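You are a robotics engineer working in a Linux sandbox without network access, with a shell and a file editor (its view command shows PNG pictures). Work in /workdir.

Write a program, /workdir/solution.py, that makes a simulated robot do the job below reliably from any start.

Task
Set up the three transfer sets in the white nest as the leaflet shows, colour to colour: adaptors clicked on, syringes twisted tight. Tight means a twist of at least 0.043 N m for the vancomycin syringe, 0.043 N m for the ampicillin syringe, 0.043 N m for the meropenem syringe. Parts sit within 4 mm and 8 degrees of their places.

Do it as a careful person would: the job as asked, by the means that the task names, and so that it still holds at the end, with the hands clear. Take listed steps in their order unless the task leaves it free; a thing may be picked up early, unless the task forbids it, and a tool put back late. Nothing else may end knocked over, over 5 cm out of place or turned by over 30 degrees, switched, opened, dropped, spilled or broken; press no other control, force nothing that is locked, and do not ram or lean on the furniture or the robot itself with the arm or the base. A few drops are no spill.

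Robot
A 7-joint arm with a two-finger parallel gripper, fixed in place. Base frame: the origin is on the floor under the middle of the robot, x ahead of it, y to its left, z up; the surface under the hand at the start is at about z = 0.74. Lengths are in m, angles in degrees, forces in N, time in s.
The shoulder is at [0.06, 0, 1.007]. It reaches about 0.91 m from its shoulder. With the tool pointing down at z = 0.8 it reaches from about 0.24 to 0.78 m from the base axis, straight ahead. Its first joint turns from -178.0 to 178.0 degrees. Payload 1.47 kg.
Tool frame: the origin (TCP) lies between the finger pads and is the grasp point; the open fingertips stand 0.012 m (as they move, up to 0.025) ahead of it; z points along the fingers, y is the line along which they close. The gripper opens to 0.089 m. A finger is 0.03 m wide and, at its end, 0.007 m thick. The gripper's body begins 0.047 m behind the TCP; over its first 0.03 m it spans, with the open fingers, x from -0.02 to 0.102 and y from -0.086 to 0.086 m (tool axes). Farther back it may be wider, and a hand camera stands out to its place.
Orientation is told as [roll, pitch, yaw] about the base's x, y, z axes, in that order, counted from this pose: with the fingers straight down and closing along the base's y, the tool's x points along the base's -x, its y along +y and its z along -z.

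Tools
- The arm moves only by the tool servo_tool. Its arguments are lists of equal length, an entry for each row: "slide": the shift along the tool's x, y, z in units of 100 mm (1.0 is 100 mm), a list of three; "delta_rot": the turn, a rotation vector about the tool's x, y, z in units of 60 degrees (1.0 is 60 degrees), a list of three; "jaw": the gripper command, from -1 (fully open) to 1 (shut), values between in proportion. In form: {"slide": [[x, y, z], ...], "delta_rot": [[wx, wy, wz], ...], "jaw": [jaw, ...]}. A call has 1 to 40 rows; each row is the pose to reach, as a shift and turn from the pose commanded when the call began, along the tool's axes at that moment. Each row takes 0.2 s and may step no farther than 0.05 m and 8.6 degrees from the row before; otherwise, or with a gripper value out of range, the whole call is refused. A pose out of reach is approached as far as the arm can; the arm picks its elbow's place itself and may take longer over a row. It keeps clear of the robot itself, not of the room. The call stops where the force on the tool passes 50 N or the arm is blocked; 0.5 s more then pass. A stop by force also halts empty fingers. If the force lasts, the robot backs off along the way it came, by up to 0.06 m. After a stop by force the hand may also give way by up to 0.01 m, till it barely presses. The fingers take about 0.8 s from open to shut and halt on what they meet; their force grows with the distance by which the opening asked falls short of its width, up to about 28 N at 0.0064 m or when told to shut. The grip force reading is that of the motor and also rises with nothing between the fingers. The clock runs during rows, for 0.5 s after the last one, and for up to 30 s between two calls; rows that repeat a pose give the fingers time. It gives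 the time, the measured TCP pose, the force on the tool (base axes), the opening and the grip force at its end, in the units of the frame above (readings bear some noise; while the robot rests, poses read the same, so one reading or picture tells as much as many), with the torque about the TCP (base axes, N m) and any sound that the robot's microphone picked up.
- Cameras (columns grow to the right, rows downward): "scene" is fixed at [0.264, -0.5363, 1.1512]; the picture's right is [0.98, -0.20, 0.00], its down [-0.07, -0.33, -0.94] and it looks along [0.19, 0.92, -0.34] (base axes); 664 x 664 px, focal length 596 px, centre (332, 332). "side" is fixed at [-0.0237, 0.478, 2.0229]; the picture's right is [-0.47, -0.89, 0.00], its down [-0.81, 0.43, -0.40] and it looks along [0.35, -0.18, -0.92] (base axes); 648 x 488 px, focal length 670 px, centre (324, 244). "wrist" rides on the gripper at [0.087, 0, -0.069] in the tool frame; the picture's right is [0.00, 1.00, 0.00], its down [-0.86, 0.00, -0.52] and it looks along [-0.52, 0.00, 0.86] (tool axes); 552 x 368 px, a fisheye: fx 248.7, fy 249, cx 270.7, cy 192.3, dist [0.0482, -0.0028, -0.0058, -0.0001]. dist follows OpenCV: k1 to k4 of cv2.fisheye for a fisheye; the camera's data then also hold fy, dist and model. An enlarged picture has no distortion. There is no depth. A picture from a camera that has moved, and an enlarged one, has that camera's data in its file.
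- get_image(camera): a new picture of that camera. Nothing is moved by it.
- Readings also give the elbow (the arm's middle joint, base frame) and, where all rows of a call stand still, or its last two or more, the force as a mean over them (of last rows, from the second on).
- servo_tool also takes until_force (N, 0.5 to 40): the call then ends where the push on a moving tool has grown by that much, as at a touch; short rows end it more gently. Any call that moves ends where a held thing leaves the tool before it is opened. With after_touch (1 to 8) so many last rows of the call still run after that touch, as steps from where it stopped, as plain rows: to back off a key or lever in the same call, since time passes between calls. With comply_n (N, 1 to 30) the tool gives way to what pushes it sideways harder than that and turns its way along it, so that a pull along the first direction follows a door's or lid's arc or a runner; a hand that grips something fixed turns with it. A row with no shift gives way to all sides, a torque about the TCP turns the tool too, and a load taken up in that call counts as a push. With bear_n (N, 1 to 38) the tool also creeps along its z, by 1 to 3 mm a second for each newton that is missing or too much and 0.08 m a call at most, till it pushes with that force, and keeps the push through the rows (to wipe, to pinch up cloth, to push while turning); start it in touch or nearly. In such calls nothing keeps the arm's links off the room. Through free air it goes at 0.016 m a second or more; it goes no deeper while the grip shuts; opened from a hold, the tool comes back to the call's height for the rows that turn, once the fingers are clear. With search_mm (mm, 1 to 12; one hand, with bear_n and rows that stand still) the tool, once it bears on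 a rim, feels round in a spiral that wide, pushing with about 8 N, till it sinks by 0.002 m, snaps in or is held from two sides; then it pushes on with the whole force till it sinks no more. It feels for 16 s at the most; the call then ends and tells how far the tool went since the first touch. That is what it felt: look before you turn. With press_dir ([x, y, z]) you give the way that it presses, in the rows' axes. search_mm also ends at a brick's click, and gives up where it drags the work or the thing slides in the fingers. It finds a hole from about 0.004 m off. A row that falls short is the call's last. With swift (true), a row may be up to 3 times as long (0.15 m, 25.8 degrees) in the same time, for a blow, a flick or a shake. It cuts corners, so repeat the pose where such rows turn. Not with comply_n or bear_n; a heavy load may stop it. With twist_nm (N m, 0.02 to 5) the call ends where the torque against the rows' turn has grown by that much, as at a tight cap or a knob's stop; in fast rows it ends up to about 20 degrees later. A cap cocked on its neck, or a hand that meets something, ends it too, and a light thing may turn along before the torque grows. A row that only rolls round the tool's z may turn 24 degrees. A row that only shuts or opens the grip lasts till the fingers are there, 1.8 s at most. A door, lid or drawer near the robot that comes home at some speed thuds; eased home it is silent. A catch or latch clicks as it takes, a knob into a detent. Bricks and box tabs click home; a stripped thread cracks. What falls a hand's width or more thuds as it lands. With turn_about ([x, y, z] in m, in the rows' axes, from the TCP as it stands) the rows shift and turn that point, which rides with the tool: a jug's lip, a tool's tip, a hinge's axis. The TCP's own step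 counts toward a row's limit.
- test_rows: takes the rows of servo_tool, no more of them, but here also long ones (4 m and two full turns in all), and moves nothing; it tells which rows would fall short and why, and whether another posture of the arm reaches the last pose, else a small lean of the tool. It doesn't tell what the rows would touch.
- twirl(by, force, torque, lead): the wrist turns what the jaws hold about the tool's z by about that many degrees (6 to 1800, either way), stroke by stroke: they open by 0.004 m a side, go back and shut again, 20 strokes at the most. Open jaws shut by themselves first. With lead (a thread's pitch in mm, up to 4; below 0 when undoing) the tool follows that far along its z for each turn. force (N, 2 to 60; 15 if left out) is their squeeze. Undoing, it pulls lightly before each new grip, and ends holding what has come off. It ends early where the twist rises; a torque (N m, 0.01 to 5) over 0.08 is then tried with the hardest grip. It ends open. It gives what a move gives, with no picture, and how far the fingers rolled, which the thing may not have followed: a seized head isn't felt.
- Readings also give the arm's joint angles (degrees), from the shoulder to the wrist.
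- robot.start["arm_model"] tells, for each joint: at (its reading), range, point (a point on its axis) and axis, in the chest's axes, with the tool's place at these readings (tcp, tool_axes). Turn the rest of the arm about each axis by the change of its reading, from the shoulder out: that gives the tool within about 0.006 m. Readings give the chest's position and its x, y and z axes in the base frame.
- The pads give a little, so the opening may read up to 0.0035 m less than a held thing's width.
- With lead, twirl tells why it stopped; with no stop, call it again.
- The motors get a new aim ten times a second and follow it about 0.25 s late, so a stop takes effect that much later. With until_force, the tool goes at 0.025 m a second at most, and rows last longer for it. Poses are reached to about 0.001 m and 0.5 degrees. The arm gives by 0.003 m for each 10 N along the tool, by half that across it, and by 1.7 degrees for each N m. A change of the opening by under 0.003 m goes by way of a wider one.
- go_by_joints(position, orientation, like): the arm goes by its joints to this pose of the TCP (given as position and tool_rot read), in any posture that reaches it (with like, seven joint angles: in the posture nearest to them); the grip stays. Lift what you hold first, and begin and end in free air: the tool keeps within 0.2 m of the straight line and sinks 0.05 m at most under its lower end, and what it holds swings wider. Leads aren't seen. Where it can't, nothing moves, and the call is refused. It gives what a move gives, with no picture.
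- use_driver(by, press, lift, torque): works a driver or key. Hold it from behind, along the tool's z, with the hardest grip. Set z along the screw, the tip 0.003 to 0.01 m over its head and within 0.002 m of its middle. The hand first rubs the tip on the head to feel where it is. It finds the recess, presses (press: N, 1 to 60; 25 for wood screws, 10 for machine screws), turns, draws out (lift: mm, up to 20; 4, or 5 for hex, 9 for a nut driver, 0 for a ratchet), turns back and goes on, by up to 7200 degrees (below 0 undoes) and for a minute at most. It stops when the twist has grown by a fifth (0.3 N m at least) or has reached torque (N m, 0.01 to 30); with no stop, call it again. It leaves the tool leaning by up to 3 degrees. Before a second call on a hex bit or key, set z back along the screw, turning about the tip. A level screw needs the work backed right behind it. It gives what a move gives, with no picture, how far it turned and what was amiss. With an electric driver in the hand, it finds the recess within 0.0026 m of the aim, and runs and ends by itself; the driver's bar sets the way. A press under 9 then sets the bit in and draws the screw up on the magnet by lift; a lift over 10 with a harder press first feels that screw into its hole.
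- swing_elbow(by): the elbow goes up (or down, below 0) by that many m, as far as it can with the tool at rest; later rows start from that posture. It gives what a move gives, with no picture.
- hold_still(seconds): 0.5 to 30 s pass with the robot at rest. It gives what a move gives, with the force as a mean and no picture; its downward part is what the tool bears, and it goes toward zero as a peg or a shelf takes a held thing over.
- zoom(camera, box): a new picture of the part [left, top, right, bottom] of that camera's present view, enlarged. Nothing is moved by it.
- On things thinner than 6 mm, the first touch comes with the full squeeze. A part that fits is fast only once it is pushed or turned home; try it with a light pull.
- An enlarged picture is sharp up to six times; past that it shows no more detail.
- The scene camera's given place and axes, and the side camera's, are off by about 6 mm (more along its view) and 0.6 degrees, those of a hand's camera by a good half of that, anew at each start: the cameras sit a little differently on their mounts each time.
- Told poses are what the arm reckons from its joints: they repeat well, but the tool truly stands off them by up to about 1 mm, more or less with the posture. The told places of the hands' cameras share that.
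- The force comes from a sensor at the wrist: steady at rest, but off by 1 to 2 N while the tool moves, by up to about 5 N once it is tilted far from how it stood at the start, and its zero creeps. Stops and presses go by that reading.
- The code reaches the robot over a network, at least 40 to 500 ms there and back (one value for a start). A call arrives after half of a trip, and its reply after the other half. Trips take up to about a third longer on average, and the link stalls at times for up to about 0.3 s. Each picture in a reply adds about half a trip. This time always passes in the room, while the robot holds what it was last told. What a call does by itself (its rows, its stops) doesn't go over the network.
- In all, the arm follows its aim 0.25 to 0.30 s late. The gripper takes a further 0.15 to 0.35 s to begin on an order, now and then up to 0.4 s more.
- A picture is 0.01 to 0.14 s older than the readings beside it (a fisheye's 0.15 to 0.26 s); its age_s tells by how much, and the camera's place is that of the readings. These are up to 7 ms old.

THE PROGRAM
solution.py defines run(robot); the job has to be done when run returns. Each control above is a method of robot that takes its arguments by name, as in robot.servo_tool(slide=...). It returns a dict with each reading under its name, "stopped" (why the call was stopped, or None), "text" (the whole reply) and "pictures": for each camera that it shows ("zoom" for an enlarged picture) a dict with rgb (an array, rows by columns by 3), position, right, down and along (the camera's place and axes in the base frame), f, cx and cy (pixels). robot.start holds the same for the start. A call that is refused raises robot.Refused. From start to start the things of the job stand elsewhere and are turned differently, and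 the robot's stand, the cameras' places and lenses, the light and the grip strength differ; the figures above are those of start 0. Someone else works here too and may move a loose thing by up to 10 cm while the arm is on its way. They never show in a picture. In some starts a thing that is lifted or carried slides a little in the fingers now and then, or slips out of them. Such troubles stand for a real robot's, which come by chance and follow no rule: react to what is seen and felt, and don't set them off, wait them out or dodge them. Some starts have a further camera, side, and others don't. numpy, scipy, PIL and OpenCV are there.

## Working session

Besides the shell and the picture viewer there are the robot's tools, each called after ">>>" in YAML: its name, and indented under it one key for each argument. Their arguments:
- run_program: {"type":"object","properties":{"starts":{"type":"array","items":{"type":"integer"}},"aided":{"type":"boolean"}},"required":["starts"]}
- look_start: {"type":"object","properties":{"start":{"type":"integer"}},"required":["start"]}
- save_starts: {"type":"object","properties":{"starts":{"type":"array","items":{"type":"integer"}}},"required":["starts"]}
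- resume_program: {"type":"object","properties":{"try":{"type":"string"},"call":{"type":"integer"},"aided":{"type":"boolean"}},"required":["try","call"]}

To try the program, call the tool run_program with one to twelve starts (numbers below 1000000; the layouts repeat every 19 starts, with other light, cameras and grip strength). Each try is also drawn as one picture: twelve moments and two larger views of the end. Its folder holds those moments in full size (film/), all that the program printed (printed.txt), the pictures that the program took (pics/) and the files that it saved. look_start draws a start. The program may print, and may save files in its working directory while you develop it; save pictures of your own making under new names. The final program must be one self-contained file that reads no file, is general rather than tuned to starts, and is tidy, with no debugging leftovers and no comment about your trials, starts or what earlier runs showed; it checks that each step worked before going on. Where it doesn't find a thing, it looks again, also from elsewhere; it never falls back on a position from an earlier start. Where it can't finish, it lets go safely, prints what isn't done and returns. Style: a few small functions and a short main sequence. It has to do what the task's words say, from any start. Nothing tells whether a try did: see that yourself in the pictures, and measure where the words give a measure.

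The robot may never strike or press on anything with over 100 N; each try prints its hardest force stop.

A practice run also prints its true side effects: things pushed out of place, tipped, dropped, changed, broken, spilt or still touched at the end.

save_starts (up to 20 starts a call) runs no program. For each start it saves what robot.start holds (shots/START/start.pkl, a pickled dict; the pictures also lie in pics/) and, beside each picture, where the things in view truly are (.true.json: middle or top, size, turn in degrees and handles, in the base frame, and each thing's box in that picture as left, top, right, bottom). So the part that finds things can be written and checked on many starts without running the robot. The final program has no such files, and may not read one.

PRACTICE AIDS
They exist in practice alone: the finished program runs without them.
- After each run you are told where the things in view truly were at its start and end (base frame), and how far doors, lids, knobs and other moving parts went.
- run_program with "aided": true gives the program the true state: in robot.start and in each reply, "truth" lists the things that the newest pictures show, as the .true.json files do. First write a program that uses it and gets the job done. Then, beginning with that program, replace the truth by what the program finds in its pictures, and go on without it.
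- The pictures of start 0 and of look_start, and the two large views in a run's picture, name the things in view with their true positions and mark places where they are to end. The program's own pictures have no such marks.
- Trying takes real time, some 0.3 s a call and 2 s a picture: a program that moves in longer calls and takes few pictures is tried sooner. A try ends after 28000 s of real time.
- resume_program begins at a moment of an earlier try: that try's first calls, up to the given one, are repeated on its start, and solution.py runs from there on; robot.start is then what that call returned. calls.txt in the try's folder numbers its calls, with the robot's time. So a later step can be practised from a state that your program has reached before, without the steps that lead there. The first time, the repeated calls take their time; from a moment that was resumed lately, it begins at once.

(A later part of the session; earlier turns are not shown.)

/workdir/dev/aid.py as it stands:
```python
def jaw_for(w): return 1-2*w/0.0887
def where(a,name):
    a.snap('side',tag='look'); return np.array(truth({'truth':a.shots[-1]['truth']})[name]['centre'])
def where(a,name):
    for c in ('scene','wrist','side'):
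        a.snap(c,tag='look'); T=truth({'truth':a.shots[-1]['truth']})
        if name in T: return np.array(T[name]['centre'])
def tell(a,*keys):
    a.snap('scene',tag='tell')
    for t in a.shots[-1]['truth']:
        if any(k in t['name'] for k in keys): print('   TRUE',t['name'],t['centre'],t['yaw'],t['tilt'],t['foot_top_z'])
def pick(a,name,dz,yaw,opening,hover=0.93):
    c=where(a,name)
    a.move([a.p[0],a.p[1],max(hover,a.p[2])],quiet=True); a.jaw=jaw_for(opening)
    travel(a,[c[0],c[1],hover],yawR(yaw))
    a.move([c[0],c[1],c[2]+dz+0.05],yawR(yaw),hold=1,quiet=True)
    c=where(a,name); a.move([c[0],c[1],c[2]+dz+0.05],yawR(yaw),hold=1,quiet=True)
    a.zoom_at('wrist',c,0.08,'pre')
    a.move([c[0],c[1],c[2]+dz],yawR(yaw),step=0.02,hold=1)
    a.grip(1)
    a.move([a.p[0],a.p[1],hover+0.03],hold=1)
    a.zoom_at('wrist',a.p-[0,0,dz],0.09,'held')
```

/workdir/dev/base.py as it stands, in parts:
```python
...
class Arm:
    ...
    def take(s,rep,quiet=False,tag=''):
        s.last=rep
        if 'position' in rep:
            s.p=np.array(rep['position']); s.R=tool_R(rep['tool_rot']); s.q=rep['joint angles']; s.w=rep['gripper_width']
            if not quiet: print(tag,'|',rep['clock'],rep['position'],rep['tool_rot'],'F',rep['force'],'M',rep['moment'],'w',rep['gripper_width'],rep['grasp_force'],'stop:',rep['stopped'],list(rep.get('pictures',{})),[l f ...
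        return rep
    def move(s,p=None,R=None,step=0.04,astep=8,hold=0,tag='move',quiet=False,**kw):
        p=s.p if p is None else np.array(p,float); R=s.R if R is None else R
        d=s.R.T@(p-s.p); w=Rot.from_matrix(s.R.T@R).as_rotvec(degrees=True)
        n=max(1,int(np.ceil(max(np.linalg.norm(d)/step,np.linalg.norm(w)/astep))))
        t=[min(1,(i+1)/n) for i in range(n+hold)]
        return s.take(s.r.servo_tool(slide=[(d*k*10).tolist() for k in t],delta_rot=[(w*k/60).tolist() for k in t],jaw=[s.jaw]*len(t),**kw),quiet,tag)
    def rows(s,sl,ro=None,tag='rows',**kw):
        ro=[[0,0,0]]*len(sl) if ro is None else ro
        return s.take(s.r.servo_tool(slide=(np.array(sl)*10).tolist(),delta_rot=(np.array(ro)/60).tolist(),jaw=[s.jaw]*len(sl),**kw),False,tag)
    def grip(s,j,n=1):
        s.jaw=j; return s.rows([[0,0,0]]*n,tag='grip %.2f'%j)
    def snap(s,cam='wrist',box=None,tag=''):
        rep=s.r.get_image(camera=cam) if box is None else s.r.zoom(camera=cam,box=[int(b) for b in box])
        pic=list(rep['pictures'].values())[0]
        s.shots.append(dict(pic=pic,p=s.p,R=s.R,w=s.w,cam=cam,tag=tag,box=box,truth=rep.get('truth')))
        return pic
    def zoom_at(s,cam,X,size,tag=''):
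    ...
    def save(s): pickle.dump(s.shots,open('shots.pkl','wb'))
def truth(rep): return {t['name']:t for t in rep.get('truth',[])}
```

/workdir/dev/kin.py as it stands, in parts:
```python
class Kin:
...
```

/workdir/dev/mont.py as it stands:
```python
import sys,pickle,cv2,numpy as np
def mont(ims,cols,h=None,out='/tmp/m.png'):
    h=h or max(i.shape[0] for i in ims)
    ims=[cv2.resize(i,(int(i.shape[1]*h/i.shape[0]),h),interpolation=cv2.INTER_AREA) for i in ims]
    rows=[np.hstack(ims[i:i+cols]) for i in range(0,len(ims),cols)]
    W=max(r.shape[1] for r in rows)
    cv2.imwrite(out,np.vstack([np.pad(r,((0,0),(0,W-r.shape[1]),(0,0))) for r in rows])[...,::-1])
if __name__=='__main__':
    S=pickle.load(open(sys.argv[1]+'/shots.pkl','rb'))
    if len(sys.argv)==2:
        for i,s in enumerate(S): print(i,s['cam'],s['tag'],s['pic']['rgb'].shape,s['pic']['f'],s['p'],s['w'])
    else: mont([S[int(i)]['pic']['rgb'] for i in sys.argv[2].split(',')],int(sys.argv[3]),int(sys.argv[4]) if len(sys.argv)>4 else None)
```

```bash
cd /workdir; R=$(ls -d runs/* | tail -1); cut -c1-260 $R/printed.txt | head -12
```

```text
rows | 98.4 [0.5273, -0.3808, 0.943] [-0.4, 0.0, -150.2] F [-1.0, 0.7, 5.6] M [0.11, 0.15, 0.01] w 0.0207 27.5 stop: None [] ['mean force: [-0.82, 0.72, 4.36]']
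tw | 100.3 [0.5276, -0.3807, 0.9428] [-0.1, 0.0, -169.9] F [-1.3, -0.4, 4.5] M [0.1, 0.18, 0.01] w 0.0207 27.7 stop: None [] ['mean force: [-1.21, -0.47, 4.45]']
      [(177.0, 0, 0.751), (-92.0, 0, 0.814), (10.0, 0, 0.846)]
tw | 102.5 [0.5277, -0.3806, 0.9426] [0.0, -0.1, 170.3] F [-0.8, 0.2, 4.4] M [0.06, 0.11, 0.0] w 0.0207 27.4 stop: None [] ['mean force: [-0.53, 0.1, 4.46]']
      [(177.0, 0, 0.751), (-92.0, 0, 0.814), (-10.0, 0, 0.846)]
tw | 104.7 [0.5277, -0.3805, 0.9424] [0.0, 0.0, 149.9] F [-1.0, 0.2, 5.2] M [0.09, 0.21, 0.01] w 0.0207 28.2 stop: None [] ['mean force: [-0.8, -0.08, 4.6]']
      [(177.0, 0, 0.751), (-92.0, 0, 0.814), (-30.0, 0, 0.846)]
tw | 106.8 [0.5275, -0.3809, 0.9423] [-0.2, 0.0, 130.3] F [-0.6, -0.3, 4.4] M [-0.07, 0.19, 0.0] w 0.0207 27.8 stop: None [] ['mean force: [-0.56, -0.28, 4.59]']
      [(177.0, 0, 0.751), (-93.0, 0, 0.814), (-50.0, 0, 0.845)]
tw | 109.0 [0.5278, -0.3805, 0.9422] [0.0, 0.1, 110.0] F [-1.4, 0.5, 6.3] M [0.03, 0.23, 0.01] w 0.0207 27.8 stop: None [] ['mean force: [-1.14, -0.02, 5.53]']
      [(176.0, 0, 0.751), (-93.0, 0, 0.814), (-70.0, 0, 0.845)]
tw | 111.1 [0.5275, -0.3808, 0.9421] [-0.1, -0.1, 90.0] F [-1.2, 0.2, 5.4] M [0.08, 0.17, 0.0] w 0.0207 28.0 stop: None [] ['mean force: [-1.29, 0.0, 5.46]']
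```

```bash
cd /workdir/dev; tail -1 ../runs/009_start2/calls.txt; cat > e5.py <<'EOF'
def tell2(a):
    a.snap('scene',tag='tell'); T=truth({'truth':a.shots[-1]['truth']})
    print('     ',[(T[k]['yaw'],T[k]['tilt'],T[k]['foot_top_z'][0]) for k in ('open meropenem vial','red vial adaptor','meropenem syringe')])
def run(robot):
    a=Arm(robot); a.grip(jaw_for(0.05))
    a.rows([[0,0,0]]*10,[[0,0,-min(180,k*20)] for k in range(1,11)]); a.grip(1); tell2(a)
    a.rows([[0,0,0]]*4,bear_n=5)
    for i in range(14):
        r=a.rows([[0,0,0]]*5,[[0,0,k] for k in (5,10,15,15,15)],bear_n=5,tag='tw'); tell2(a)
EOF
cat base.py aid.py kin.py e5.py > ../solution.py
```

```text
91 122.3 s get_image
```

>>> resume_program:
  try: "009_start2"
  call: 91
  aided: true

```text
start 2: the program ran to its end; ended at 159 s after 36 calls; force stops 0; side effects: dock syringe2 is still touched; picture: runs/010_start2/film.png
truly, at the start (base frame, m): vial nest middle [0.559, -0.311, 0.755], turned -119.0 degrees; open vancomycin vial middle [0.426, 0.189, 0.776], turned -98.0 degrees; open ampicillin vial middle [0.741, 0.082, 0.776], turned 124.0 degrees; open meropenem vial middle [0.497, -0.126, 0.776], turned -178.0 degrees; blue vial adaptor middle [0.383, 0.128, 0.758], turned 87.0 degrees; vancomycin syringe middle [0.638, -0.011, 0.797], turned 146.0 degrees; green vial adaptor middle [0.561, 0.005, 0.764], turned -23.0 degrees; ampicillin syringe middle [0.514, 0.207, 0.797], turned -42.0 degrees; red vial adaptor middle [0.467, 0.054, 0.764], turned -84.0 degrees; meropenem syringe middle [0.402, -0.192, 0.797], turned 133.0 degrees; transfer set board middle [0.52, 0.025, 0.763], turned -90.0 degrees
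truly, at the end (base frame, m): vial nest middle [0.559, -0.311, 0.755], turned -119.0 degrees; open vancomycin vial middle [0.426, 0.189, 0.776], turned -98.0 degrees; open ampicillin vial middle [0.741, 0.082, 0.776], turned 124.0 degrees; open meropenem vial middle [0.528, -0.38, 0.787], turned 174.0 degrees; blue vial adaptor middle [0.383, 0.128, 0.758], turned 87.0 degrees; vancomycin syringe middle [0.638, -0.011, 0.797], turned 146.0 degrees; green vial adaptor middle [0.561, 0.005, 0.764], turned -23.0 degrees; ampicillin syringe middle [0.514, 0.207, 0.797], turned -42.0 degrees; red vial adaptor middle [0.528, -0.38, 0.832], turned -95.0 degrees; meropenem syringe middle [0.527, -0.38, 0.9], turned -40.0 degrees; transfer batch leaflet middle [0.77, -0.2, 0.873], turned -90.0 degrees; transfer set board middle [0.52, 0.025, 0.763], turned -90.0 degrees
.94]']
      [(176.0, 0, 0.751), (-93.0, 0, 0.814), (125.0, 0, 0.844)]
tw | 139.5 [0.5276, -0.3805, 0.9375] [-0.2, -0.2, 109.8] F [-0.8, 0.8, 4.7] M [0.08, 0.15, 0.01] w 0.0207 27.6 stop: None [] ['mean force: [-0.88, 0.68, 5.06]']
      [(176.0, 0, 0.751), (-93.0, 0, 0.814), (110.0, 0, 0.844)]
tw | 141.4 [0.5276, -0.3805, 0.9374] [-0.2, -0.2, 95.2] F [-0.4, 0.9, 4.3] M [0.07, 0.12, 0.01] w 0.0207 28.4 stop: None [] ['mean force: [-0.72, 0.84, 4.72]']
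      [(176.0, 0, 0.751), (-93.0, 0, 0.814), (95.0, 0, 0.844)]
tw | 143.4 [0.5279, -0.3803, 0.9373] [0.0, -0.2, 80.2] F [0.0, 0.7, 5.5] M [0.05, -0.02, 0.0] w 0.0207 27.9 stop: None [] ['mean force: [0.0, 0.64, 4.8]']
      [(176.0, 0, 0.751), (-93.0, 0, 0.814), (80.0, 0, 0.844)]
tw | 145.4 [0.5275, -0.3805, 0.9371] [-0.2, -0.2, 65.1] F [0.3, 0.5, 5.5] M [0.1, 0.12, 0.01] w 0.0207 27.7 stop: None [] ['mean force: [0.13, 0.72, 5.43]']
      [(176.0, 0, 0.751), (-94.0, 0, 0.814), (65.0, 0, 0.844)]
tw | 147.3 [0.5278, -0.3804, 0.937] [-0.1, -0.1, 49.9] F [-0.5, 0.3, 5.7] M [0.05, 0.12, 0.0] w 0.0207 27.7 stop: None [] ['mean force: [-0.02, 0.49, 5.13]']
      [(176.0, 0, 0.751), (-94.0, 0, 0.814), (50.0, 0, 0.844)]
tw | 149.3 [0.5277, -0.3806, 0.9369] [-0.1, -0.2, 35.0] F [0.0, 0.4, 5.1] M [0.07, 0.03, 0.0] w 0.0207 27.8 stop: None [] ['mean force: [0.17, 0.24, 4.46]']
      [(176.0, 0, 0.751), (-94.0, 0, 0.814), (35.0, 0, 0.844)]
tw | 151.2 [0.528, -0.3803, 0.9367] [-0.1, 0.0, 20.1] F [0.3, 0.0, 4.0] M [0.02, -0.03, 0.0] w 0.0207 28.0 stop: None [] ['mean force: [0.24, 0.36, 4.79]']
      [(176.0, 0, 0.751), (-94.0, 0, 0.814), (20.0, 0, 0.843)]
tw | 153.2 [0.5276, -0.3803, 0.9366] [-0.1, -0.2, 4.9] F [-0.1, 0.4, 5.4] M [0.0, 0.06, 0.0] w 0.0207 27.9 stop: None [] ['mean force: [0.01, 0.42, 4.85]']
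      [(175.0, 0, 0.751), (-94.0, 0, 0.814), (5.0, 0, 0.843)]
tw | 155.1 [0.5275, -0.3803, 0.9365] [-0.1, -0.3, -9.8] F [0.2, 0.1, 5.5] M [0.01, 0.1, 0.0] w 0.0207 28.0 stop: None [] ['mean force: [0.16, 0.08, 5.42]']
      [(175.0, 0, 0.751), (-94.0, 0, 0.814), (-10.0, 0, 0.843)]
tw | 157.1 [0.5275, -0.3807, 0.9364] [0.1, -0.1, -24.9] F [-0.2, 1.0, 5.6] M [0.04, 0.11, 0.0] w 0.0207 28.0 stop: None [] ['mean force: [-0.22, 0.5, 5.07]']
      [(174.0, 0, 0.751), (-95.0, 0, 0.814), (-25.0, 0, 0.843)]
tw | 159.1 [0.5274, -0.3803, 0.9364] [0.0, -0.2, -40.0] F [0.2, -0.3, 4.2] M [0.05, 0.06, 0.0] w 0.0207 27.5 stop: None [] ['mean force: [0.01, -0.06, 4.67]']
      [(174.0, 0, 0.751), (-95.0, 0, 0.814), (-40.0, 0, 0.843)]
```

```bash
cd /workdir; R=$(ls -d runs/* | tail -1); cut -c1-260 $R/printed.txt | head -14
```

```text
grip -0.13 | 126.0 [0.5276, -0.3803, 0.9416] [0.0, 0.0, -9.9] F [0.3, 0.1, 0.0] M [-0.01, 0.05, 0.0] w 0.0495 0.0 stop: None [] ['mean force: [0.23, -0.15, 0.24]']
rows | 128.7 [0.527, -0.38, 0.9379] [-0.1, 0.0, 170.1] F [0.2, 0.4, 0.3] M [-0.06, 0.04, 0.0] w 0.0495 0.0 stop: None [] []
grip 1.00 | 130.2 [0.527, -0.3799, 0.9378] [-0.1, 0.0, 170.0] F [0.1, 0.2, 0.2] M [-0.05, 0.03, 0.0] w 0.0207 28.1 stop: None [] ['mean force: [0.12, 0.19, 0.17]']
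      [(176.0, 0, 0.751), (-93.0, 0, 0.814), (170.0, 0, 0.845)]
rows | 131.9 [0.5274, -0.3804, 0.9378] [-0.2, -0.1, 170.0] F [-1.2, 0.9, 5.9] M [0.16, 0.21, 0.01] w 0.0207 28.4 stop: None [] ['mean force: [-0.94, 0.97, 4.7]']
tw | 133.6 [0.5278, -0.3805, 0.9378] [-0.2, -0.2, 155.2] F [-1.4, 1.2, 6.0] M [0.11, 0.13, 0.01] w 0.0207 28.0 stop: None [] ['mean force: [-1.31, 1.13, 5.92]']
      [(176.0, 0, 0.751), (-93.0, 0, 0.814), (155.0, 0, 0.844)]
tw | 135.6 [0.5277, -0.3805, 0.9377] [-0.2, -0.2, 140.0] F [-0.8, 1.1, 4.5] M [0.11, 0.11, 0.01] w 0.0207 27.8 stop: None [] ['mean force: [-0.64, 1.2, 4.61]']
      [(176.0, 0, 0.751), (-93.0, 0, 0.814), (140.0, 0, 0.844)]
tw | 137.5 [0.5277, -0.3804, 0.9376] [-0.2, -0.2, 125.1] F [-1.2, 1.1, 4.7] M [0.08, 0.08, 0.01] w 0.0207 27.8 stop: None [] ['mean force: [-1.1, 1.29, 4.94]']
      [(176.0, 0, 0.751), (-93.0, 0, 0.814), (125.0, 0, 0.844)]
tw | 139.5 [0.5276, -0.3805, 0.9375] [-0.2, -0.2, 109.8] F [-0.8, 0.8, 4.7] M [0.08, 0.15, 0.01] w 0.0207 27.6 stop: None [] ['mean force: [-0.88, 0.68, 5.06]']
      [(176.0, 0, 0.751), (-93.0, 0, 0.814), (110.0, 0, 0.844)]
tw | 141.4 [0.5276, -0.3805, 0.9374] [-0.2, -0.2, 95.2] F [-0.4, 0.9, 4.3] M [0.07, 0.12, 0.01] w 0.0207 28.4 stop: None [] ['mean force: [-0.72, 0.84, 4.72]']
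```

```bash
cd /workdir/dev; tail -1 ../runs/010_start2/calls.txt; cat > e5.py <<'EOF'
def run(robot):
    a=Arm(robot); a.jaw=1; a.rows([[0,0,-0.003]]*2); a.grip(jaw_for(0.05))
    a.rows([[0,0,0]]*10,[[0,0,-min(180,k*20)] for k in range(1,11)]); a.grip(1)
    a.rows([[0,0,0]]*4,bear_n=5)
    for i in range(18):
        r=a.take(robot.servo_tool(slide=[[0,0,0]]*4,delta_rot=[[0,0,k/60] for k in (5,10,10,10)],jaw=[1]*4,bear_n=5),True)
        a.snap('scene',tag='tell'); T=truth({'truth':a.shots[-1]['truth']})
        print(r['position'][2],r['tool_rot'][2],r['moment'][2],r['force'][2],[T[k]['yaw'] for k in ('open meropenem vial','red vial adaptor','meropenem syringe')],r.get('heard'),r['stopped'])
EOF
cat base.py aid.py kin.py e5.py > ../solution.py
```

```text
127 159.2 s get_image
```

>>> resume_program:
  try: "010_start2"
  call: 127
  aided: true

```text
start 2: the program ran to its end; ended at 201 s after 44 calls; force stops 0; side effects: dock syringe2 is still touched; picture: runs/011_start2/film.png
truly, at the start (base frame, m): vial nest middle [0.559, -0.311, 0.755], turned -119.0 degrees; open vancomycin vial middle [0.426, 0.189, 0.776], turned -98.0 degrees; open ampicillin vial middle [0.741, 0.082, 0.776], turned 124.0 degrees; open meropenem vial middle [0.497, -0.126, 0.776], turned -178.0 degrees; blue vial adaptor middle [0.383, 0.128, 0.758], turned 87.0 degrees; vancomycin syringe middle [0.638, -0.011, 0.797], turned 146.0 degrees; green vial adaptor middle [0.561, 0.005, 0.764], turned -23.0 degrees; ampicillin syringe middle [0.514, 0.207, 0.797], turned -42.0 degrees; red vial adaptor middle [0.467, 0.054, 0.764], turned -84.0 degrees; meropenem syringe middle [0.402, -0.192, 0.797], turned 133.0 degrees; transfer set board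 middle [0.52, 0.025, 0.763], turned -90.0 degrees
truly, at the end (base frame, m): vial nest middle [0.559, -0.311, 0.755], turned -119.0 degrees; open vancomycin vial middle [0.426, 0.189, 0.776], turned -98.0 degrees; open ampicillin vial middle [0.741, 0.082, 0.776], turned 124.0 degrees; open meropenem vial middle [0.528, -0.38, 0.787], turned 10.0 degrees; blue vial adaptor middle [0.383, 0.128, 0.758], turned 87.0 degrees; vancomycin syringe middle [0.638, -0.011, 0.797], turned 146.0 degrees; green vial adaptor middle [0.561, 0.005, 0.764], turned -23.0 degrees; ampicillin syringe middle [0.514, 0.207, 0.797], turned -42.0 degrees; red vial adaptor middle [0.528, -0.38, 0.832], turned 101.0 degrees; meropenem syringe middle [0.528, -0.38, 0.9], turned 140.0 degrees; transfer batch leaflet middle [0.77, -0.2, 0.873], turned -90.0 degrees; transfer set board middle [0.52, 0.025, 0.763], turned -90.0 degrees
rows | 162.1 [0.5275, -0.3805, 0.9367] [0.0, -0.2, -40.0] F [0.6, -0.2, 0.5] M [-0.02, 0.04, -0.01] w 0.0207 28.0 stop: None [] []
grip -0.13 | 163.6 [0.5275, -0.3801, 0.9362] [0.4, 0.0, -40.0] F [0.1, -0.2, 0.2] M [0.02, 0.03, 0.0] w 0.0495 0.0 stop: None [] ['mean force: [0.21, -0.11, 0.23]']
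rows | 166.3 [0.5281, -0.3803, 0.9357] [0.0, -0.2, 140.0] F [0.3, 0.0, 0.3] M [-0.01, 0.07, 0.0] w 0.0495 0.2 stop: None [] []
grip 1.00 | 167.8 [0.5277, -0.3802, 0.9357] [0.0, -0.2, 139.9] F [0.0, 0.0, 0.0] M [0.04, 0.07, -0.01] w 0.0207 27.8 stop: None [] ['mean force: [0.12, 0.08, -0.01]']
rows | 169.4 [0.528, -0.3804, 0.9357] [0.0, -0.3, 139.9] F [-0.5, 0.7, 5.1] M [0.13, 0.21, -0.01] w 0.0207 27.8 stop: None [] ['mean force: [-0.74, 0.88, 4.33]']
0.9357 130.0 0.01 5.7 [170.0, -100.0, -50.0] None None
0.9357 119.9 0.01 6.0 [161.0, -108.0, -60.0] None None
0.9357 110.0 0.0 4.5 [152.0, -117.0, -70.0] None None
0.9357 100.0 0.01 4.7 [146.0, -123.0, -80.0] None None
0.9357 90.1 0.01 6.0 [136.0, -133.0, -90.0] None None
0.9357 80.2 0.02 4.5 [128.0, -141.0, -100.0] None None
0.9357 70.0 0.01 6.2 [118.0, -151.0, -110.0] None None
0.9357 60.1 0.01 6.5 [109.0, -161.0, -120.0] None None
0.9357 49.9 0.01 5.0 [99.0, -171.0, -130.0] None None
0.9357 40.2 0.03 5.8 [89.0, 180.0, -140.0] None None
0.9357 30.2 0.01 4.4 [79.0, 170.0, -150.0] None None
0.9357 20.3 0.02 4.8 [69.0, 160.0, -160.0] None None
0.9357 10.0 0.02 5.2 [60.0, 150.0, -170.0] None None
0.9357 0.1 0.0 4.4 [50.0, 140.0, -180.0] None None
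0.9357 -9.9 0.02 5.9 [40.0, 131.0, 170.0] None None
0.9357 -20.0 0.02 4.7 [30.0, 120.0, 160.0] None None
0.9357 -29.8 0.02 5.1 [20.0, 111.0, 150.0] None None
0.9357 -40.0 0.02 5.0 [10.0, 101.0, 140.0] None None
```

```bash
cd /workdir/dev; tail -1 ../runs/011_start2/calls.txt; cat > e5.py <<'EOF'
def run(robot):
    a=Arm(robot); a.jaw=1; a.rows([[0,0,-0.003]]*2); a.grip(jaw_for(0.05))
    a.rows([[0,0,0]]*10,[[0,0,-min(180,k*20)] for k in range(1,11)]); a.grip(1)
    for F in (10,15,20,25,30,35):
      a.take(robot.servo_tool(slide=[[0,0,0]]*6,delta_rot=[[0,0,0]]*6,jaw=[1]*6,bear_n=F),True)
      for i in range(3):
        r=a.take(robot.servo_tool(slide=[[0,0,0]]*4,delta_rot=[[0,0,k/60] for k in (3,6,9,12)],jaw=[1]*4,bear_n=F),True)
        m=[robot.hold_still(seconds=0.5)['moment'][2] for _ in range(3)]
        a.snap('scene',tag='tell'); T=truth({'truth':a.shots[-1]['truth']}); y=[T[k]['yaw'] for k in ('open meropenem vial','red vial adaptor','meropenem syringe')]
        print(F,r['position'],r['moment'][2],m,r['force'],y,(y[2]-y[1])%360,T['meropenem syringe']['foot_top_z'][0],T['meropenem syringe']['tilt'],r.get('heard'),r['stopped'])
EOF
cat base.py aid.py kin.py e5.py > ../solution.py
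```

```text
171 201.1 s get_image
```

>>> resume_program:
  try: "011_start2"
  call: 171
  aided: true

```text
start 2: the program ran to its end; ended at 316 s after 103 calls; force stops 0; side effects: dock syringe2 is still touched; picture: runs/012_start2/film.png
truly, at the start (base frame, m): vial nest middle [0.559, -0.311, 0.755], turned -119.0 degrees; open vancomycin vial middle [0.426, 0.189, 0.776], turned -98.0 degrees; open ampicillin vial middle [0.741, 0.082, 0.776], turned 124.0 degrees; open meropenem vial middle [0.497, -0.126, 0.776], turned -178.0 degrees; blue vial adaptor middle [0.383, 0.128, 0.758], turned 87.0 degrees; vancomycin syringe middle [0.638, -0.011, 0.797], turned 146.0 degrees; green vial adaptor middle [0.561, 0.005, 0.764], turned -23.0 degrees; ampicillin syringe middle [0.514, 0.207, 0.797], turned -42.0 degrees; red vial adaptor middle [0.467, 0.054, 0.764], turned -84.0 degrees; meropenem syringe middle [0.402, -0.192, 0.797], turned 133.0 degrees; transfer set board middle [0.52, 0.025, 0.763], turned -90.0 degrees
truly, at the end (base frame, m): vial nest middle [0.559, -0.311, 0.755], turned -119.0 degrees; open vancomycin vial middle [0.426, 0.189, 0.776], turned -98.0 degrees; open ampicillin vial middle [0.741, 0.082, 0.776], turned 124.0 degrees; open meropenem vial middle [0.528, -0.38, 0.787], turned -100.0 degrees; blue vial adaptor middle [0.383, 0.128, 0.758], turned 87.0 degrees; vancomycin syringe middle [0.638, -0.011, 0.797], turned 146.0 degrees; green vial adaptor middle [0.561, 0.005, 0.764], turned -23.0 degrees; ampicillin syringe middle [0.514, 0.207, 0.797], turned -42.0 degrees; red vial adaptor middle [0.528, -0.38, 0.832], turned -87.0 degrees; meropenem syringe middle [0.527, -0.38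, 0.9], turned -56.0 degrees; transfer batch leaflet middle [0.77, -0.2, 0.873], turned -90.0 degrees; transfer set board middle [0.52, 0.025, 0.763], turned -90.0 degrees
5.4 [0.5276, -0.3804, 0.936] [0.1, -0.1, -40.0] F [-0.4, -0.1, 0.4] M [0.02, -0.04, -0.01] w 0.0495 0.1 stop: None [] ['mean force: [-0.19, -0.04, 0.31]']
rows | 208.1 [0.5278, -0.3805, 0.9363] [0.1, -0.1, 140.3] F [0.4, -0.1, 0.4] M [0.02, 0.07, -0.01] w 0.0495 0.0 stop: None [] []
grip 1.00 | 209.7 [0.5277, -0.3805, 0.9361] [0.1, -0.1, 140.2] F [0.2, 0.0, 0.2] M [0.01, 0.03, -0.01] w 0.0207 27.8 stop: None [] ['mean force: [0.19, 0.0, 0.24]']
10 [0.5276, -0.3807, 0.9359] 0.06 [0.02, 0.01, 0.0] [-1.1, 1.1, 9.2] [4.0, 94.0, 128.0] 34.0 0.843 0 None None
10 [0.5278, -0.3808, 0.9359] 0.06 [0.03, 0.02, 0.01] [-2.3, 1.5, 9.9] [-5.0, 85.0, 116.0] 31.0 0.843 0 None None
10 [0.5278, -0.3805, 0.9358] 0.04 [0.01, -0.01, -0.01] [-0.9, 0.7, 9.4] [-17.0, 73.0, 104.0] 31.0 0.843 0 None None
15 [0.528, -0.381, 0.9356] 0.1 [0.04, 0.02, 0.01] [-2.4, 1.7, 15.0] [-26.0, 61.0, 92.0] 31.0 0.842 0 None None
15 [0.5281, -0.3809, 0.9355] 0.08 [0.02, 0.0, -0.01] [-2.3, 1.7, 14.9] [-37.0, 49.0, 80.0] 31.0 0.842 0 None None
15 [0.5283, -0.3809, 0.9355] 0.1 [0.04, 0.02, 0.02] [-2.6, 1.6, 14.9] [-46.0, 37.0, 68.0] 31.0 0.842 0 None None
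20 [0.5281, -0.3816, 0.9354] 0.13 [0.05, 0.03, 0.01] [-3.4, 2.6, 19.7] [-53.0, 25.0, 56.0] 31.0 0.842 1 None None
20 [0.5279, -0.3817, 0.9354] 0.12 [0.03, 0.01, 0.0] [-3.2, 3.3, 20.8] [-61.0, 13.0, 44.0] 31.0 0.842 1 None None
20 [0.5277, -0.3814, 0.9353] 0.13 [0.05, 0.03, 0.02] [-2.5, 3.2, 20.1] [-68.0, 1.0, 32.0] 31.0 0.842 1 None None
25 [0.5281, -0.3815, 0.9352] 0.13 [0.08, 0.05, 0.03] [-4.4, 3.8, 25.4] [-70.0, -11.0, 20.0] 31.0 0.842 1 None None
25 [0.5282, -0.3816, 0.935] 0.12 [0.06, 0.03, 0.02] [-3.7, 3.3, 25.2] [-75.0, -23.0, 8.0] 31.0 0.842 1 None None
25 [0.5292, -0.3819, 0.9348] 0.11 [0.02, 0.02, 0.01] [-2.6, 3.4, 24.9] [-82.0, -35.0, -4.0] 31.0 0.842 1 None None
30 [0.5308, -0.3821, 0.9339] 0.13 [0.07, 0.04, 0.03] [-1.9, 3.3, 29.3] [-87.0, -47.0, -15.0] 32.0 0.842 2 None None
30 [0.5311, -0.3829, 0.9335] 0.1 [0.04, 0.02, 0.01] [-0.5, 2.8, 29.4] [-90.0, -59.0, -27.0] 32.0 0.842 2 None None
30 [0.531, -0.384, 0.9331] 0.09 [0.03, 0.01, 0.0] [-1.0, 3.0, 30.4] [-94.0, -71.0, -39.0] 32.0 0.842 2 None None
35 [0.531, -0.3855, 0.9265] 0.11 [0.02, 0.01, 0.01] [-0.2, -0.3, 31.8] [-98.0, -81.0, -50.0] 31.0 0.841 3 None None
35 [0.5293, -0.3841, 0.9176] 0.09 [0.01, 0.0, -0.01] [0.2, 1.0, 28.9] [-98.0, -84.0, -52.0] 32.0 0.842 2 None None
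35 [0.5277, -0.3835, 0.9126] 0.05 [0.02, 0.0, 0.0] [1.7, -0.4, 26.7] [-100.0, -87.0, -56.0] 31.0 0.842 1 None None
```

```bash
cd /workdir/dev; cat > e6.py <<'EOF'
import time
def st(a,tag=''):
    a.snap('scene',tag='tell'); T=truth({'truth':a.shots[-1]['truth']})
    print('   ',tag,[(T[k]['centre'][:2],T[k]['tilt'],T[k]['foot_top_z'][0]) for k in ('red vial adaptor','meropenem syringe')],a.p,a.last['force'],(a.last['stopped'] or '')[:60],a.last.get('heard'))
    return T
def run(robot):
    t0=time.time()
    a=Arm(robot); a.jaw=1; R=a.R.copy(); tip=np.array([0,0,0.097])
    try:
        T=st(a)
        for off,tilt in ((0.001,0),(0.002,0),(0.003,0),(0,4),(0,8)):
            c=np.array([*T['red vial adaptor']['centre'][:2],0.856])+R[:,1]*off
            R1=R@Rot.from_euler('y',tilt,degrees=True).as_matrix()
            for _ in range(2): a.move(c-R1@tip,R1,hold=1,quiet=True)
            a.move(a.p-[0,0,0.014],step=0.002,until_force=4,quiet=True); T1=st(a,'off %.3f tilt %d'%(off,tilt))
            if T1['meropenem syringe']['foot_top_z'][0]>0.848:
                a.take(robot.servo_tool(slide=[[0,0,0]]*3,delta_rot=[[0,0,0]]*3,jaw=[1]*3,bear_n=6,search_mm=4),True); st(a,'  search')
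            a.move(a.p+[0,0,0.014],hold=1,quiet=True); T=st(a,'  up')
        c=np.array([*T['red vial adaptor']['centre'][:2],0.856])
        for _ in range(2): a.move(c-R@tip,R,hold=1,quiet=True)
        a.move(a.p-[0,0,0.014],step=0.002,until_force=4,quiet=True); st(a,'on')
        a.jaw=jaw_for(0.05); a.move(hold=2,quiet=True); st(a,'released'); robot.hold_still(seconds=10); st(a,'10 s')
        a.move(a.p+[0,0,0.06],hold=1,quiet=True); st(a,'clear')
        t1=time.time(); a.snap(); t2=time.time(); a.zoom_at('wrist',[*c[:2],0.9],0.15); t3=time.time(); a.move(hold=1,quiet=True); print('times',t1-t0,t2-t1,t3-t2,time.time()-t3)
    finally: a.save()
EOF
cat base.py aid.py kin.py e6.py > ../solution.py
```

```text
(no output)
```

>>> resume_program:
  try: "008_start2"
  call: 63
  aided: true

```text
start 2: the program ran to its end; ended at 146 s after 47 calls; force stops 0; side effects: none; picture: runs/013_start2/film.png
truly, at the start (base frame, m): vial nest middle [0.559, -0.311, 0.755], turned -119.0 degrees; open vancomycin vial middle [0.426, 0.189, 0.776], turned -98.0 degrees; open ampicillin vial middle [0.741, 0.082, 0.776], turned 124.0 degrees; open meropenem vial middle [0.497, -0.126, 0.776], turned -178.0 degrees; blue vial adaptor middle [0.383, 0.128, 0.758], turned 87.0 degrees; vancomycin syringe middle [0.638, -0.011, 0.797], turned 146.0 degrees; green vial adaptor middle [0.561, 0.005, 0.764], turned -23.0 degrees; ampicillin syringe middle [0.514, 0.207, 0.797], turned -42.0 degrees; red vial adaptor middle [0.467, 0.054, 0.764], turned -84.0 degrees; meropenem syringe middle [0.402, -0.192, 0.797], turned 133.0 degrees; transfer set board middle [0.52, 0.025, 0.763], turned -90.0 degrees
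truly, at the end (base frame, m): vial nest middle [0.559, -0.311, 0.755], turned -119.0 degrees; open vancomycin vial middle [0.426, 0.189, 0.776], turned -98.0 degrees; open ampicillin vial middle [0.741, 0.082, 0.776], turned 124.0 degrees; open meropenem vial middle [0.526, -0.38, 0.787], turned 180.0 degrees; blue vial adaptor middle [0.383, 0.128, 0.758], turned 87.0 degrees; vancomycin syringe middle [0.638, -0.011, 0.797], turned 146.0 degrees; green vial adaptor middle [0.561, 0.005, 0.764], turned -23.0 degrees; ampicillin syringe middle [0.514, 0.207, 0.797], turned -42.0 degrees; red vial adaptor middle [0.525, -0.38, 0.835], turned -89.0 degrees; meropenem syringe middle [0.518, -0.383, 0.905], turned 28.0 degrees; transfer batch leaflet middle [0.77, -0.2, 0.873], turned -90.0 degrees
     [([0.527, -0.38], 2, 0.813), ([0.526, -0.38], 1, 0.858)] [ 0.5266 -0.3806  0.9549] [0.1, 0.4, -0.2]  None
    off 0.001 tilt 0 [([0.528, -0.38], 1, 0.814), ([0.528, -0.381], 1, 0.846)] [ 0.5282 -0.3811  0.9431] [-0.2, 0.2, 0.4] stopped in row 8: the force on the tool changed by as much a None
      up [([0.528, -0.38], 0, 0.827), ([0.528, -0.381], 0, 0.86)] [ 0.5285 -0.3812  0.9566] [0.1, 0.2, -0.9]  None
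    off 0.002 tilt 0 [([0.529, -0.381], 0, 0.814), ([0.529, -0.381], 0, 0.847)] [ 0.5288 -0.3813  0.9433] [-0.3, 0.4, 0.6] stopped in row 8: the force on the tool changed by as much a None
      up [([0.529, -0.381], 0, 0.827), ([0.529, -0.382], 0, 0.86)] [ 0.529  -0.3821  0.9564] [0.1, 0.6, -1.0]  None
    off 0.003 tilt 0 [([0.53, -0.382], 1, 0.815), ([0.53, -0.383], 1, 0.847)] [ 0.5304 -0.3836  0.9442] [-0.9, 1.3, 0.4] stopped in row 8: the force on the tool changed by as much a None
      up [([0.531, -0.384], 0, 0.829), ([0.531, -0.384], 0, 0.861)] [ 0.5314 -0.3846  0.958 ] [-0.2, 0.0, -1.1]  None
    off 0.000 tilt 4 [([0.532, -0.382], 4, 0.815), ([0.527, -0.385], 4, 0.847)] [ 0.5255 -0.3871  0.945 ] [-1.5, -0.1, 0.3] stopped in row 7: the force on the tool changed by as much a None
      up [([0.532, -0.382], 4, 0.829), ([0.528, -0.385], 4, 0.861)] [ 0.5258 -0.387   0.9594] [-0.4, 0.0, -1.1]  None
    off 0.000 tilt 8 [([0.532, -0.38], 8, 0.815), ([0.524, -0.386], 8, 0.847)] [ 0.5201 -0.3886  0.9453] [-2.1, -0.2, 0.6] stopped in row 7: the force on the tool changed by as much a None
      up [([0.534, -0.379], 8, 0.828), ([0.525, -0.385], 8, 0.861)] [ 0.5208 -0.3883  0.9589] [-1.0, -0.4, -1.2]  None
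    on [([0.533, -0.379], 0, 0.818), ([0.534, -0.379], 0, 0.85)] [ 0.5346 -0.3794  0.9468] [0.4, 0.5, -0.1] stopped in row 5: the force on the tool changed by as much a None
    released [([0.525, -0.38], 6, 0.814), ([0.518, -0.383], 6, 0.846)] [ 0.5344 -0.3796  0.9468] [0.2, -0.1, 0.0]  None
    10 s [([0.525, -0.38], 6, 0.814), ([0.518, -0.383], 6, 0.846)] [ 0.5344 -0.3796  0.9468] [0.2, -0.1, 0.0]  None
    clear [([0.525, -0.38], 6, 0.814), ([0.518, -0.383], 6, 0.846)] [ 0.5334 -0.3792  1.007 ] [-0.1, 0.3, 0.0]  None
times 91.41001200675964 1.7366409301757812 1.7072620391845703 0.953089714050293
```

```bash
cd /workdir; R=$(ls -d runs/* | tail -1); cut -c1-260 $R/printed.txt | head -8
```

```text
     [([0.527, -0.38], 2, 0.813), ([0.526, -0.38], 1, 0.858)] [ 0.5266 -0.3806  0.9549] [0.1, 0.4, -0.2]  None
    off 0.001 tilt 0 [([0.528, -0.38], 1, 0.814), ([0.528, -0.381], 1, 0.846)] [ 0.5282 -0.3811  0.9431] [-0.2, 0.2, 0.4] stopped in row 8: the force on the tool changed by as much a None
      up [([0.528, -0.38], 0, 0.827), ([0.528, -0.381], 0, 0.86)] [ 0.5285 -0.3812  0.9566] [0.1, 0.2, -0.9]  None
    off 0.002 tilt 0 [([0.529, -0.381], 0, 0.814), ([0.529, -0.381], 0, 0.847)] [ 0.5288 -0.3813  0.9433] [-0.3, 0.4, 0.6] stopped in row 8: the force on the tool changed by as much a None
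      up [([0.529, -0.381], 0, 0.827), ([0.529, -0.382], 0, 0.86)] [ 0.529  -0.3821  0.9564] [0.1, 0.6, -1.0]  None
    off 0.003 tilt 0 [([0.53, -0.382], 1, 0.815), ([0.53, -0.383], 1, 0.847)] [ 0.5304 -0.3836  0.9442] [-0.9, 1.3, 0.4] stopped in row 8: the force on the tool changed by as much a None
      up [([0.531, -0.384], 0, 0.829), ([0.531, -0.384], 0, 0.861)] [ 0.5314 -0.3846  0.958 ] [-0.2, 0.0, -1.1]  None
    off 0.000 tilt 4 [([0.532, -0.382], 4, 0.815), ([0.527, -0.385], 4, 0.847)] [ 0.5255 -0.3871  0.945 ] [-1.5, -0.1, 0.3] stopped in row 7: the force on the tool changed by as much a None
```

```bash
cd /workdir/dev; grep -n -E " (50\.|67\.|69\.|71\.)" ../runs/008_start2/calls.txt; cat > e7.py <<'EOF'
def st(a,tag=''):
    a.snap('scene',tag='tell'); T=truth({'truth':a.shots[-1]['truth']})
    print('   ',tag,[(T[k]['centre'][:2],T[k]['tilt'],T[k]['foot_top_z'][0]) for k in ('open meropenem vial','red vial adaptor')],a.p,a.last['force'],(a.last['stopped'] or '')[:40],a.last.get('heard'))
    return T
def step(a,dz,n=2):
    r=a.take(a.r.servo_tool(slide=[[0,0,dz*10]]*n,delta_rot=[[0,0,0]]*n,jaw=[a.jaw]*n),True); return (round(a.p[2],4),r['force'][2],r.get('heard'))
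def run(robot):
    a=Arm(robot); a.jaw=1; R=a.R.copy()
    T=st(a); c=np.array([*T['open meropenem vial']['centre'][:2],0.854])
    for off in (0.0015,0.0025,0.0035):
        for _ in range(2): a.move(c+R[:,1]*off,R,hold=1,quiet=True)
        a.move(a.p-[0,0,0.014],step=0.002,until_force=4,quiet=True); T=st(a,'off %.4f'%off)
        a.move(a.p+[0,0,0.008],hold=1,quiet=True); c[:2]=st(a,' up')['open meropenem vial']['centre'][:2]
    for _ in range(2): a.move(c,R,hold=1,quiet=True)
    a.move(a.p-[0,0,0.014],step=0.002,until_force=4,quiet=True); st(a,'on')
    a.jaw=jaw_for(0.045); a.move(hold=2,quiet=True); st(a,'released'); a.grip(1)
    a.take(robot.servo_tool(slide=[[0,0,0]]*12,delta_rot=[[0,0,0]]*12,jaw=[1]*12,bear_n=22),True); st(a,'bear 22')
    print([step(a,-0.002) for _ in range(9)]); st(a,'pulled')
    print([step(a,-0.002) for _ in range(4)]); st(a,'pulled')
EOF
cat base.py aid.py kin.py e7.py > ../solution.py
```

```text
37:37 50.1 s servo_tool
38:38 67.6 s servo_tool
39:39 67.7 s get_image
40:40 69.5 s servo_tool
41:41 69.7 s get_image
42:42 71.5 s servo_tool
```

>>> resume_program:
  try: "008_start2"
  call: 37
  aided: true

```text
start 2: the program ran to its end; ended at 97 s after 46 calls; force stops 0; side effects: dock adaptor2 is still touched; picture: runs/014_start2/film.png
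truly, at the start (base frame, m): vial nest middle [0.559, -0.311, 0.755], turned -119.0 degrees; open vancomycin vial middle [0.426, 0.189, 0.776], turned -98.0 degrees; open ampicillin vial middle [0.741, 0.082, 0.776], turned 124.0 degrees; open meropenem vial middle [0.497, -0.126, 0.776], turned -178.0 degrees; blue vial adaptor middle [0.383, 0.128, 0.758], turned 87.0 degrees; vancomycin syringe middle [0.638, -0.011, 0.797], turned 146.0 degrees; green vial adaptor middle [0.561, 0.005, 0.764], turned -23.0 degrees; ampicillin syringe middle [0.514, 0.207, 0.797], turned -42.0 degrees; red vial adaptor middle [0.467, 0.054, 0.764], turned -84.0 degrees; meropenem syringe middle [0.402, -0.192, 0.797], turned 133.0 degrees; transfer set board middle [0.52, 0.025, 0.763], turned -90.0 degrees
truly, at the end (base frame, m): vial nest middle [0.559, -0.311, 0.755], turned -119.0 degrees; open vancomycin vial middle [0.426, 0.189, 0.776], turned -98.0 degrees; open ampicillin vial middle [0.741, 0.082, 0.776], turned 124.0 degrees; open meropenem vial middle [0.528, -0.379, 0.799], turned 175.0 degrees; blue vial adaptor middle [0.383, 0.128, 0.758], turned 87.0 degrees; vancomycin syringe middle [0.638, -0.011, 0.797], turned 146.0 degrees; green vial adaptor middle [0.561, 0.005, 0.764], turned -23.0 degrees; ampicillin syringe middle [0.514, 0.207, 0.797], turned -42.0 degrees; red vial adaptor middle [0.529, -0.38, 0.844], turned -92.0 degrees; meropenem syringe middle [0.402, -0.192, 0.797], turned 133.0 degrees; transfer batch leaflet middle [0.77, -0.2, 0.873], turned -90.0 degrees; transfer set board middle [0.52, 0.025, 0.763], turned -90.0 degrees
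     [([0.528, -0.379], 0, 0.751), ([0.528, -0.379], 0, 0.825)] [ 0.5282 -0.3794  0.8518] [0.2, 0.4, 0.4]  None
    off 0.0015 [([0.528, -0.38], 2, 0.751), ([0.529, -0.379], 0, 0.822)] [ 0.5292 -0.3792  0.8489] [-0.6, -0.1, 0.7] stopped in row 6: the force on the tool  None
     up [([0.528, -0.38], 0, 0.751), ([0.53, -0.379], 0, 0.83)] [ 0.5293 -0.3787  0.8571] [0.3, -0.1, -0.1]  None
    off 0.0025 [([0.528, -0.38], 0, 0.751), ([0.532, -0.38], 0, 0.824)] [ 0.5316 -0.3801  0.851 ] [-0.3, 0.1, 0.7] stopped in row 5: the force on the tool  None
     up [([0.528, -0.38], 0, 0.751), ([0.531, -0.38], 0, 0.832)] [ 0.5309 -0.3796  0.8588] [0.3, -0.1, 0.4]  None
    off 0.0035 [([0.528, -0.38], 0, 0.751), ([0.532, -0.38], 0, 0.824)] [ 0.5315 -0.3798  0.8509] [-0.3, 0.1, 0.9] stopped in row 5: the force on the tool  None
     up [([0.528, -0.38], 0, 0.751), ([0.532, -0.38], 0, 0.832)] [ 0.532  -0.3797  0.8591] [-0.2, 0.0, 0.1]  None
    on [([0.528, -0.38], 1, 0.751), ([0.529, -0.381], 1, 0.821)] [ 0.5282 -0.3804  0.8476] [-0.6, 0.6, 0.5] stopped in row 6: the force on the tool  None
    released [([0.528, -0.38], 0, 0.751), ([0.527, -0.38], 1, 0.82)] [ 0.5281 -0.3805  0.8483] [0.4, 0.3, 0.4]  None
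grip 1.00 | 77.2 [0.528, -0.3806, 0.8484] [0.2, -0.1, -89.7] F [-0.1, 0.2, 0.5] M [-0.04, 0.05, 0.0] w 0.0288 27.9 stop: None [] ['mean force: [0.09, 0.24, 0.48]']
    bear 22 [([0.528, -0.381], 2, 0.751), ([0.529, -0.382], 3, 0.813)] [ 0.5287 -0.3829  0.8382] [-6.9, 4.2, 20.9]  snap
[(np.float64(0.8382), 18.8, None), (np.float64(0.8382), 14.9, None), (np.float64(0.8382), 12.4, None), (np.float64(0.8383), 9.3, None), (np.float64(0.8383), 6.3, None), (np.float64(0.8384), 3.4, None), (np.float64(0.8381), 1.9, None), (np.float64(0.8403), 0.1, None), (np.float64(0.8419), 0.0, None)]
    pulled [([0.528, -0.379], 1, 0.755), ([0.528, -0.38], 3, 0.817)] [ 0.5282 -0.3808  0.8419] [-0.2, -0.3, 0.0]  None
[(np.float64(0.8436), -0.2, None), (np.float64(0.8457), -0.1, None), (np.float64(0.8476), -0.2, None), (np.float64(0.8498), -0.3, None)]
    pulled [([0.528, -0.379], 1, 0.763), ([0.529, -0.38], 3, 0.825)] [ 0.5283 -0.3808  0.8498] [0.0, -0.1, -0.3]  None
```

```bash
cd /workdir; R=$(ls -d runs/* | tail -1); cut -c1-400 $R/printed.txt | head -3; python3 dev/mont.py runs/008_start2 | grep -v -e look -e tell
```

```text
     [([0.528, -0.379], 0, 0.751), ([0.528, -0.379], 0, 0.825)] [ 0.5282 -0.3794  0.8518] [0.2, 0.4, 0.4]  None
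    off 0.0015 [([0.528, -0.38], 2, 0.751), ([0.529, -0.379], 0, 0.822)] [ 0.5292 -0.3792  0.8489] [-0.6, -0.1, 0.7] stopped in row 6: the force on the tool  None
     up [([0.528, -0.38], 0, 0.751), ([0.53, -0.379], 0, 0.83)] [ 0.5293 -0.3787  0.8571] [0.3, -0.1, -0.1]  None
2 wrist pre (552, 552, 3) 710.3 [ 0.4971 -0.1257  0.8462] 0.0621
3 wrist held (552, 552, 3) 410.9 [ 0.4973 -0.1262  0.9608] 0.0417
7 wrist pre (552, 552, 3) 664.5 [0.467  0.0543 0.8238] 0.0447
8 wrist held (552, 552, 3) 364.7 [0.4668 0.0543 0.96  ] 0.0288
15 wrist pre (552, 552, 3) 788.6 [ 0.4023 -0.193   0.8871] 0.0405
16 wrist held (552, 552, 3) 494.0 [ 0.4022 -0.1915  1.0008] 0.0207
17 wrist over (552, 552, 3) 1368.5 [ 0.5267 -0.3805  0.9548] 0.0207
18 wrist over (552, 552, 3) 417.5 [ 0.5267 -0.3805  0.9548] 0.0207
19 scene over (664, 664, 3) 3402.7 [ 0.5267 -0.3805  0.9548] 0.0207
23 wrist on (552, 552, 3) 1293.1 [ 0.5291 -0.3802  0.9427] 0.0207
```

```bash
cd /workdir/dev; cat > e8.py <<'EOF'
import time
def run(robot):
    t0=time.time(); a=Arm(robot); kin=Kin(robot.start); T=truth(robot.start)
    try:
        for n,t in T.items():
            if any(k in n for k in ('syringe','adaptor','open')) and ('vanco' in n or 'blue' in n or t['tilt']>30): a.zoom_at('scene',np.array(t['centre']),0.14 if 'syr' in n else 0.1,n)
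        print(t0,time.time())
    finally: a.save()
EOF
cat base.py aid.py kin.py e8.py > ../solution.py
```

```text
(no output)
```

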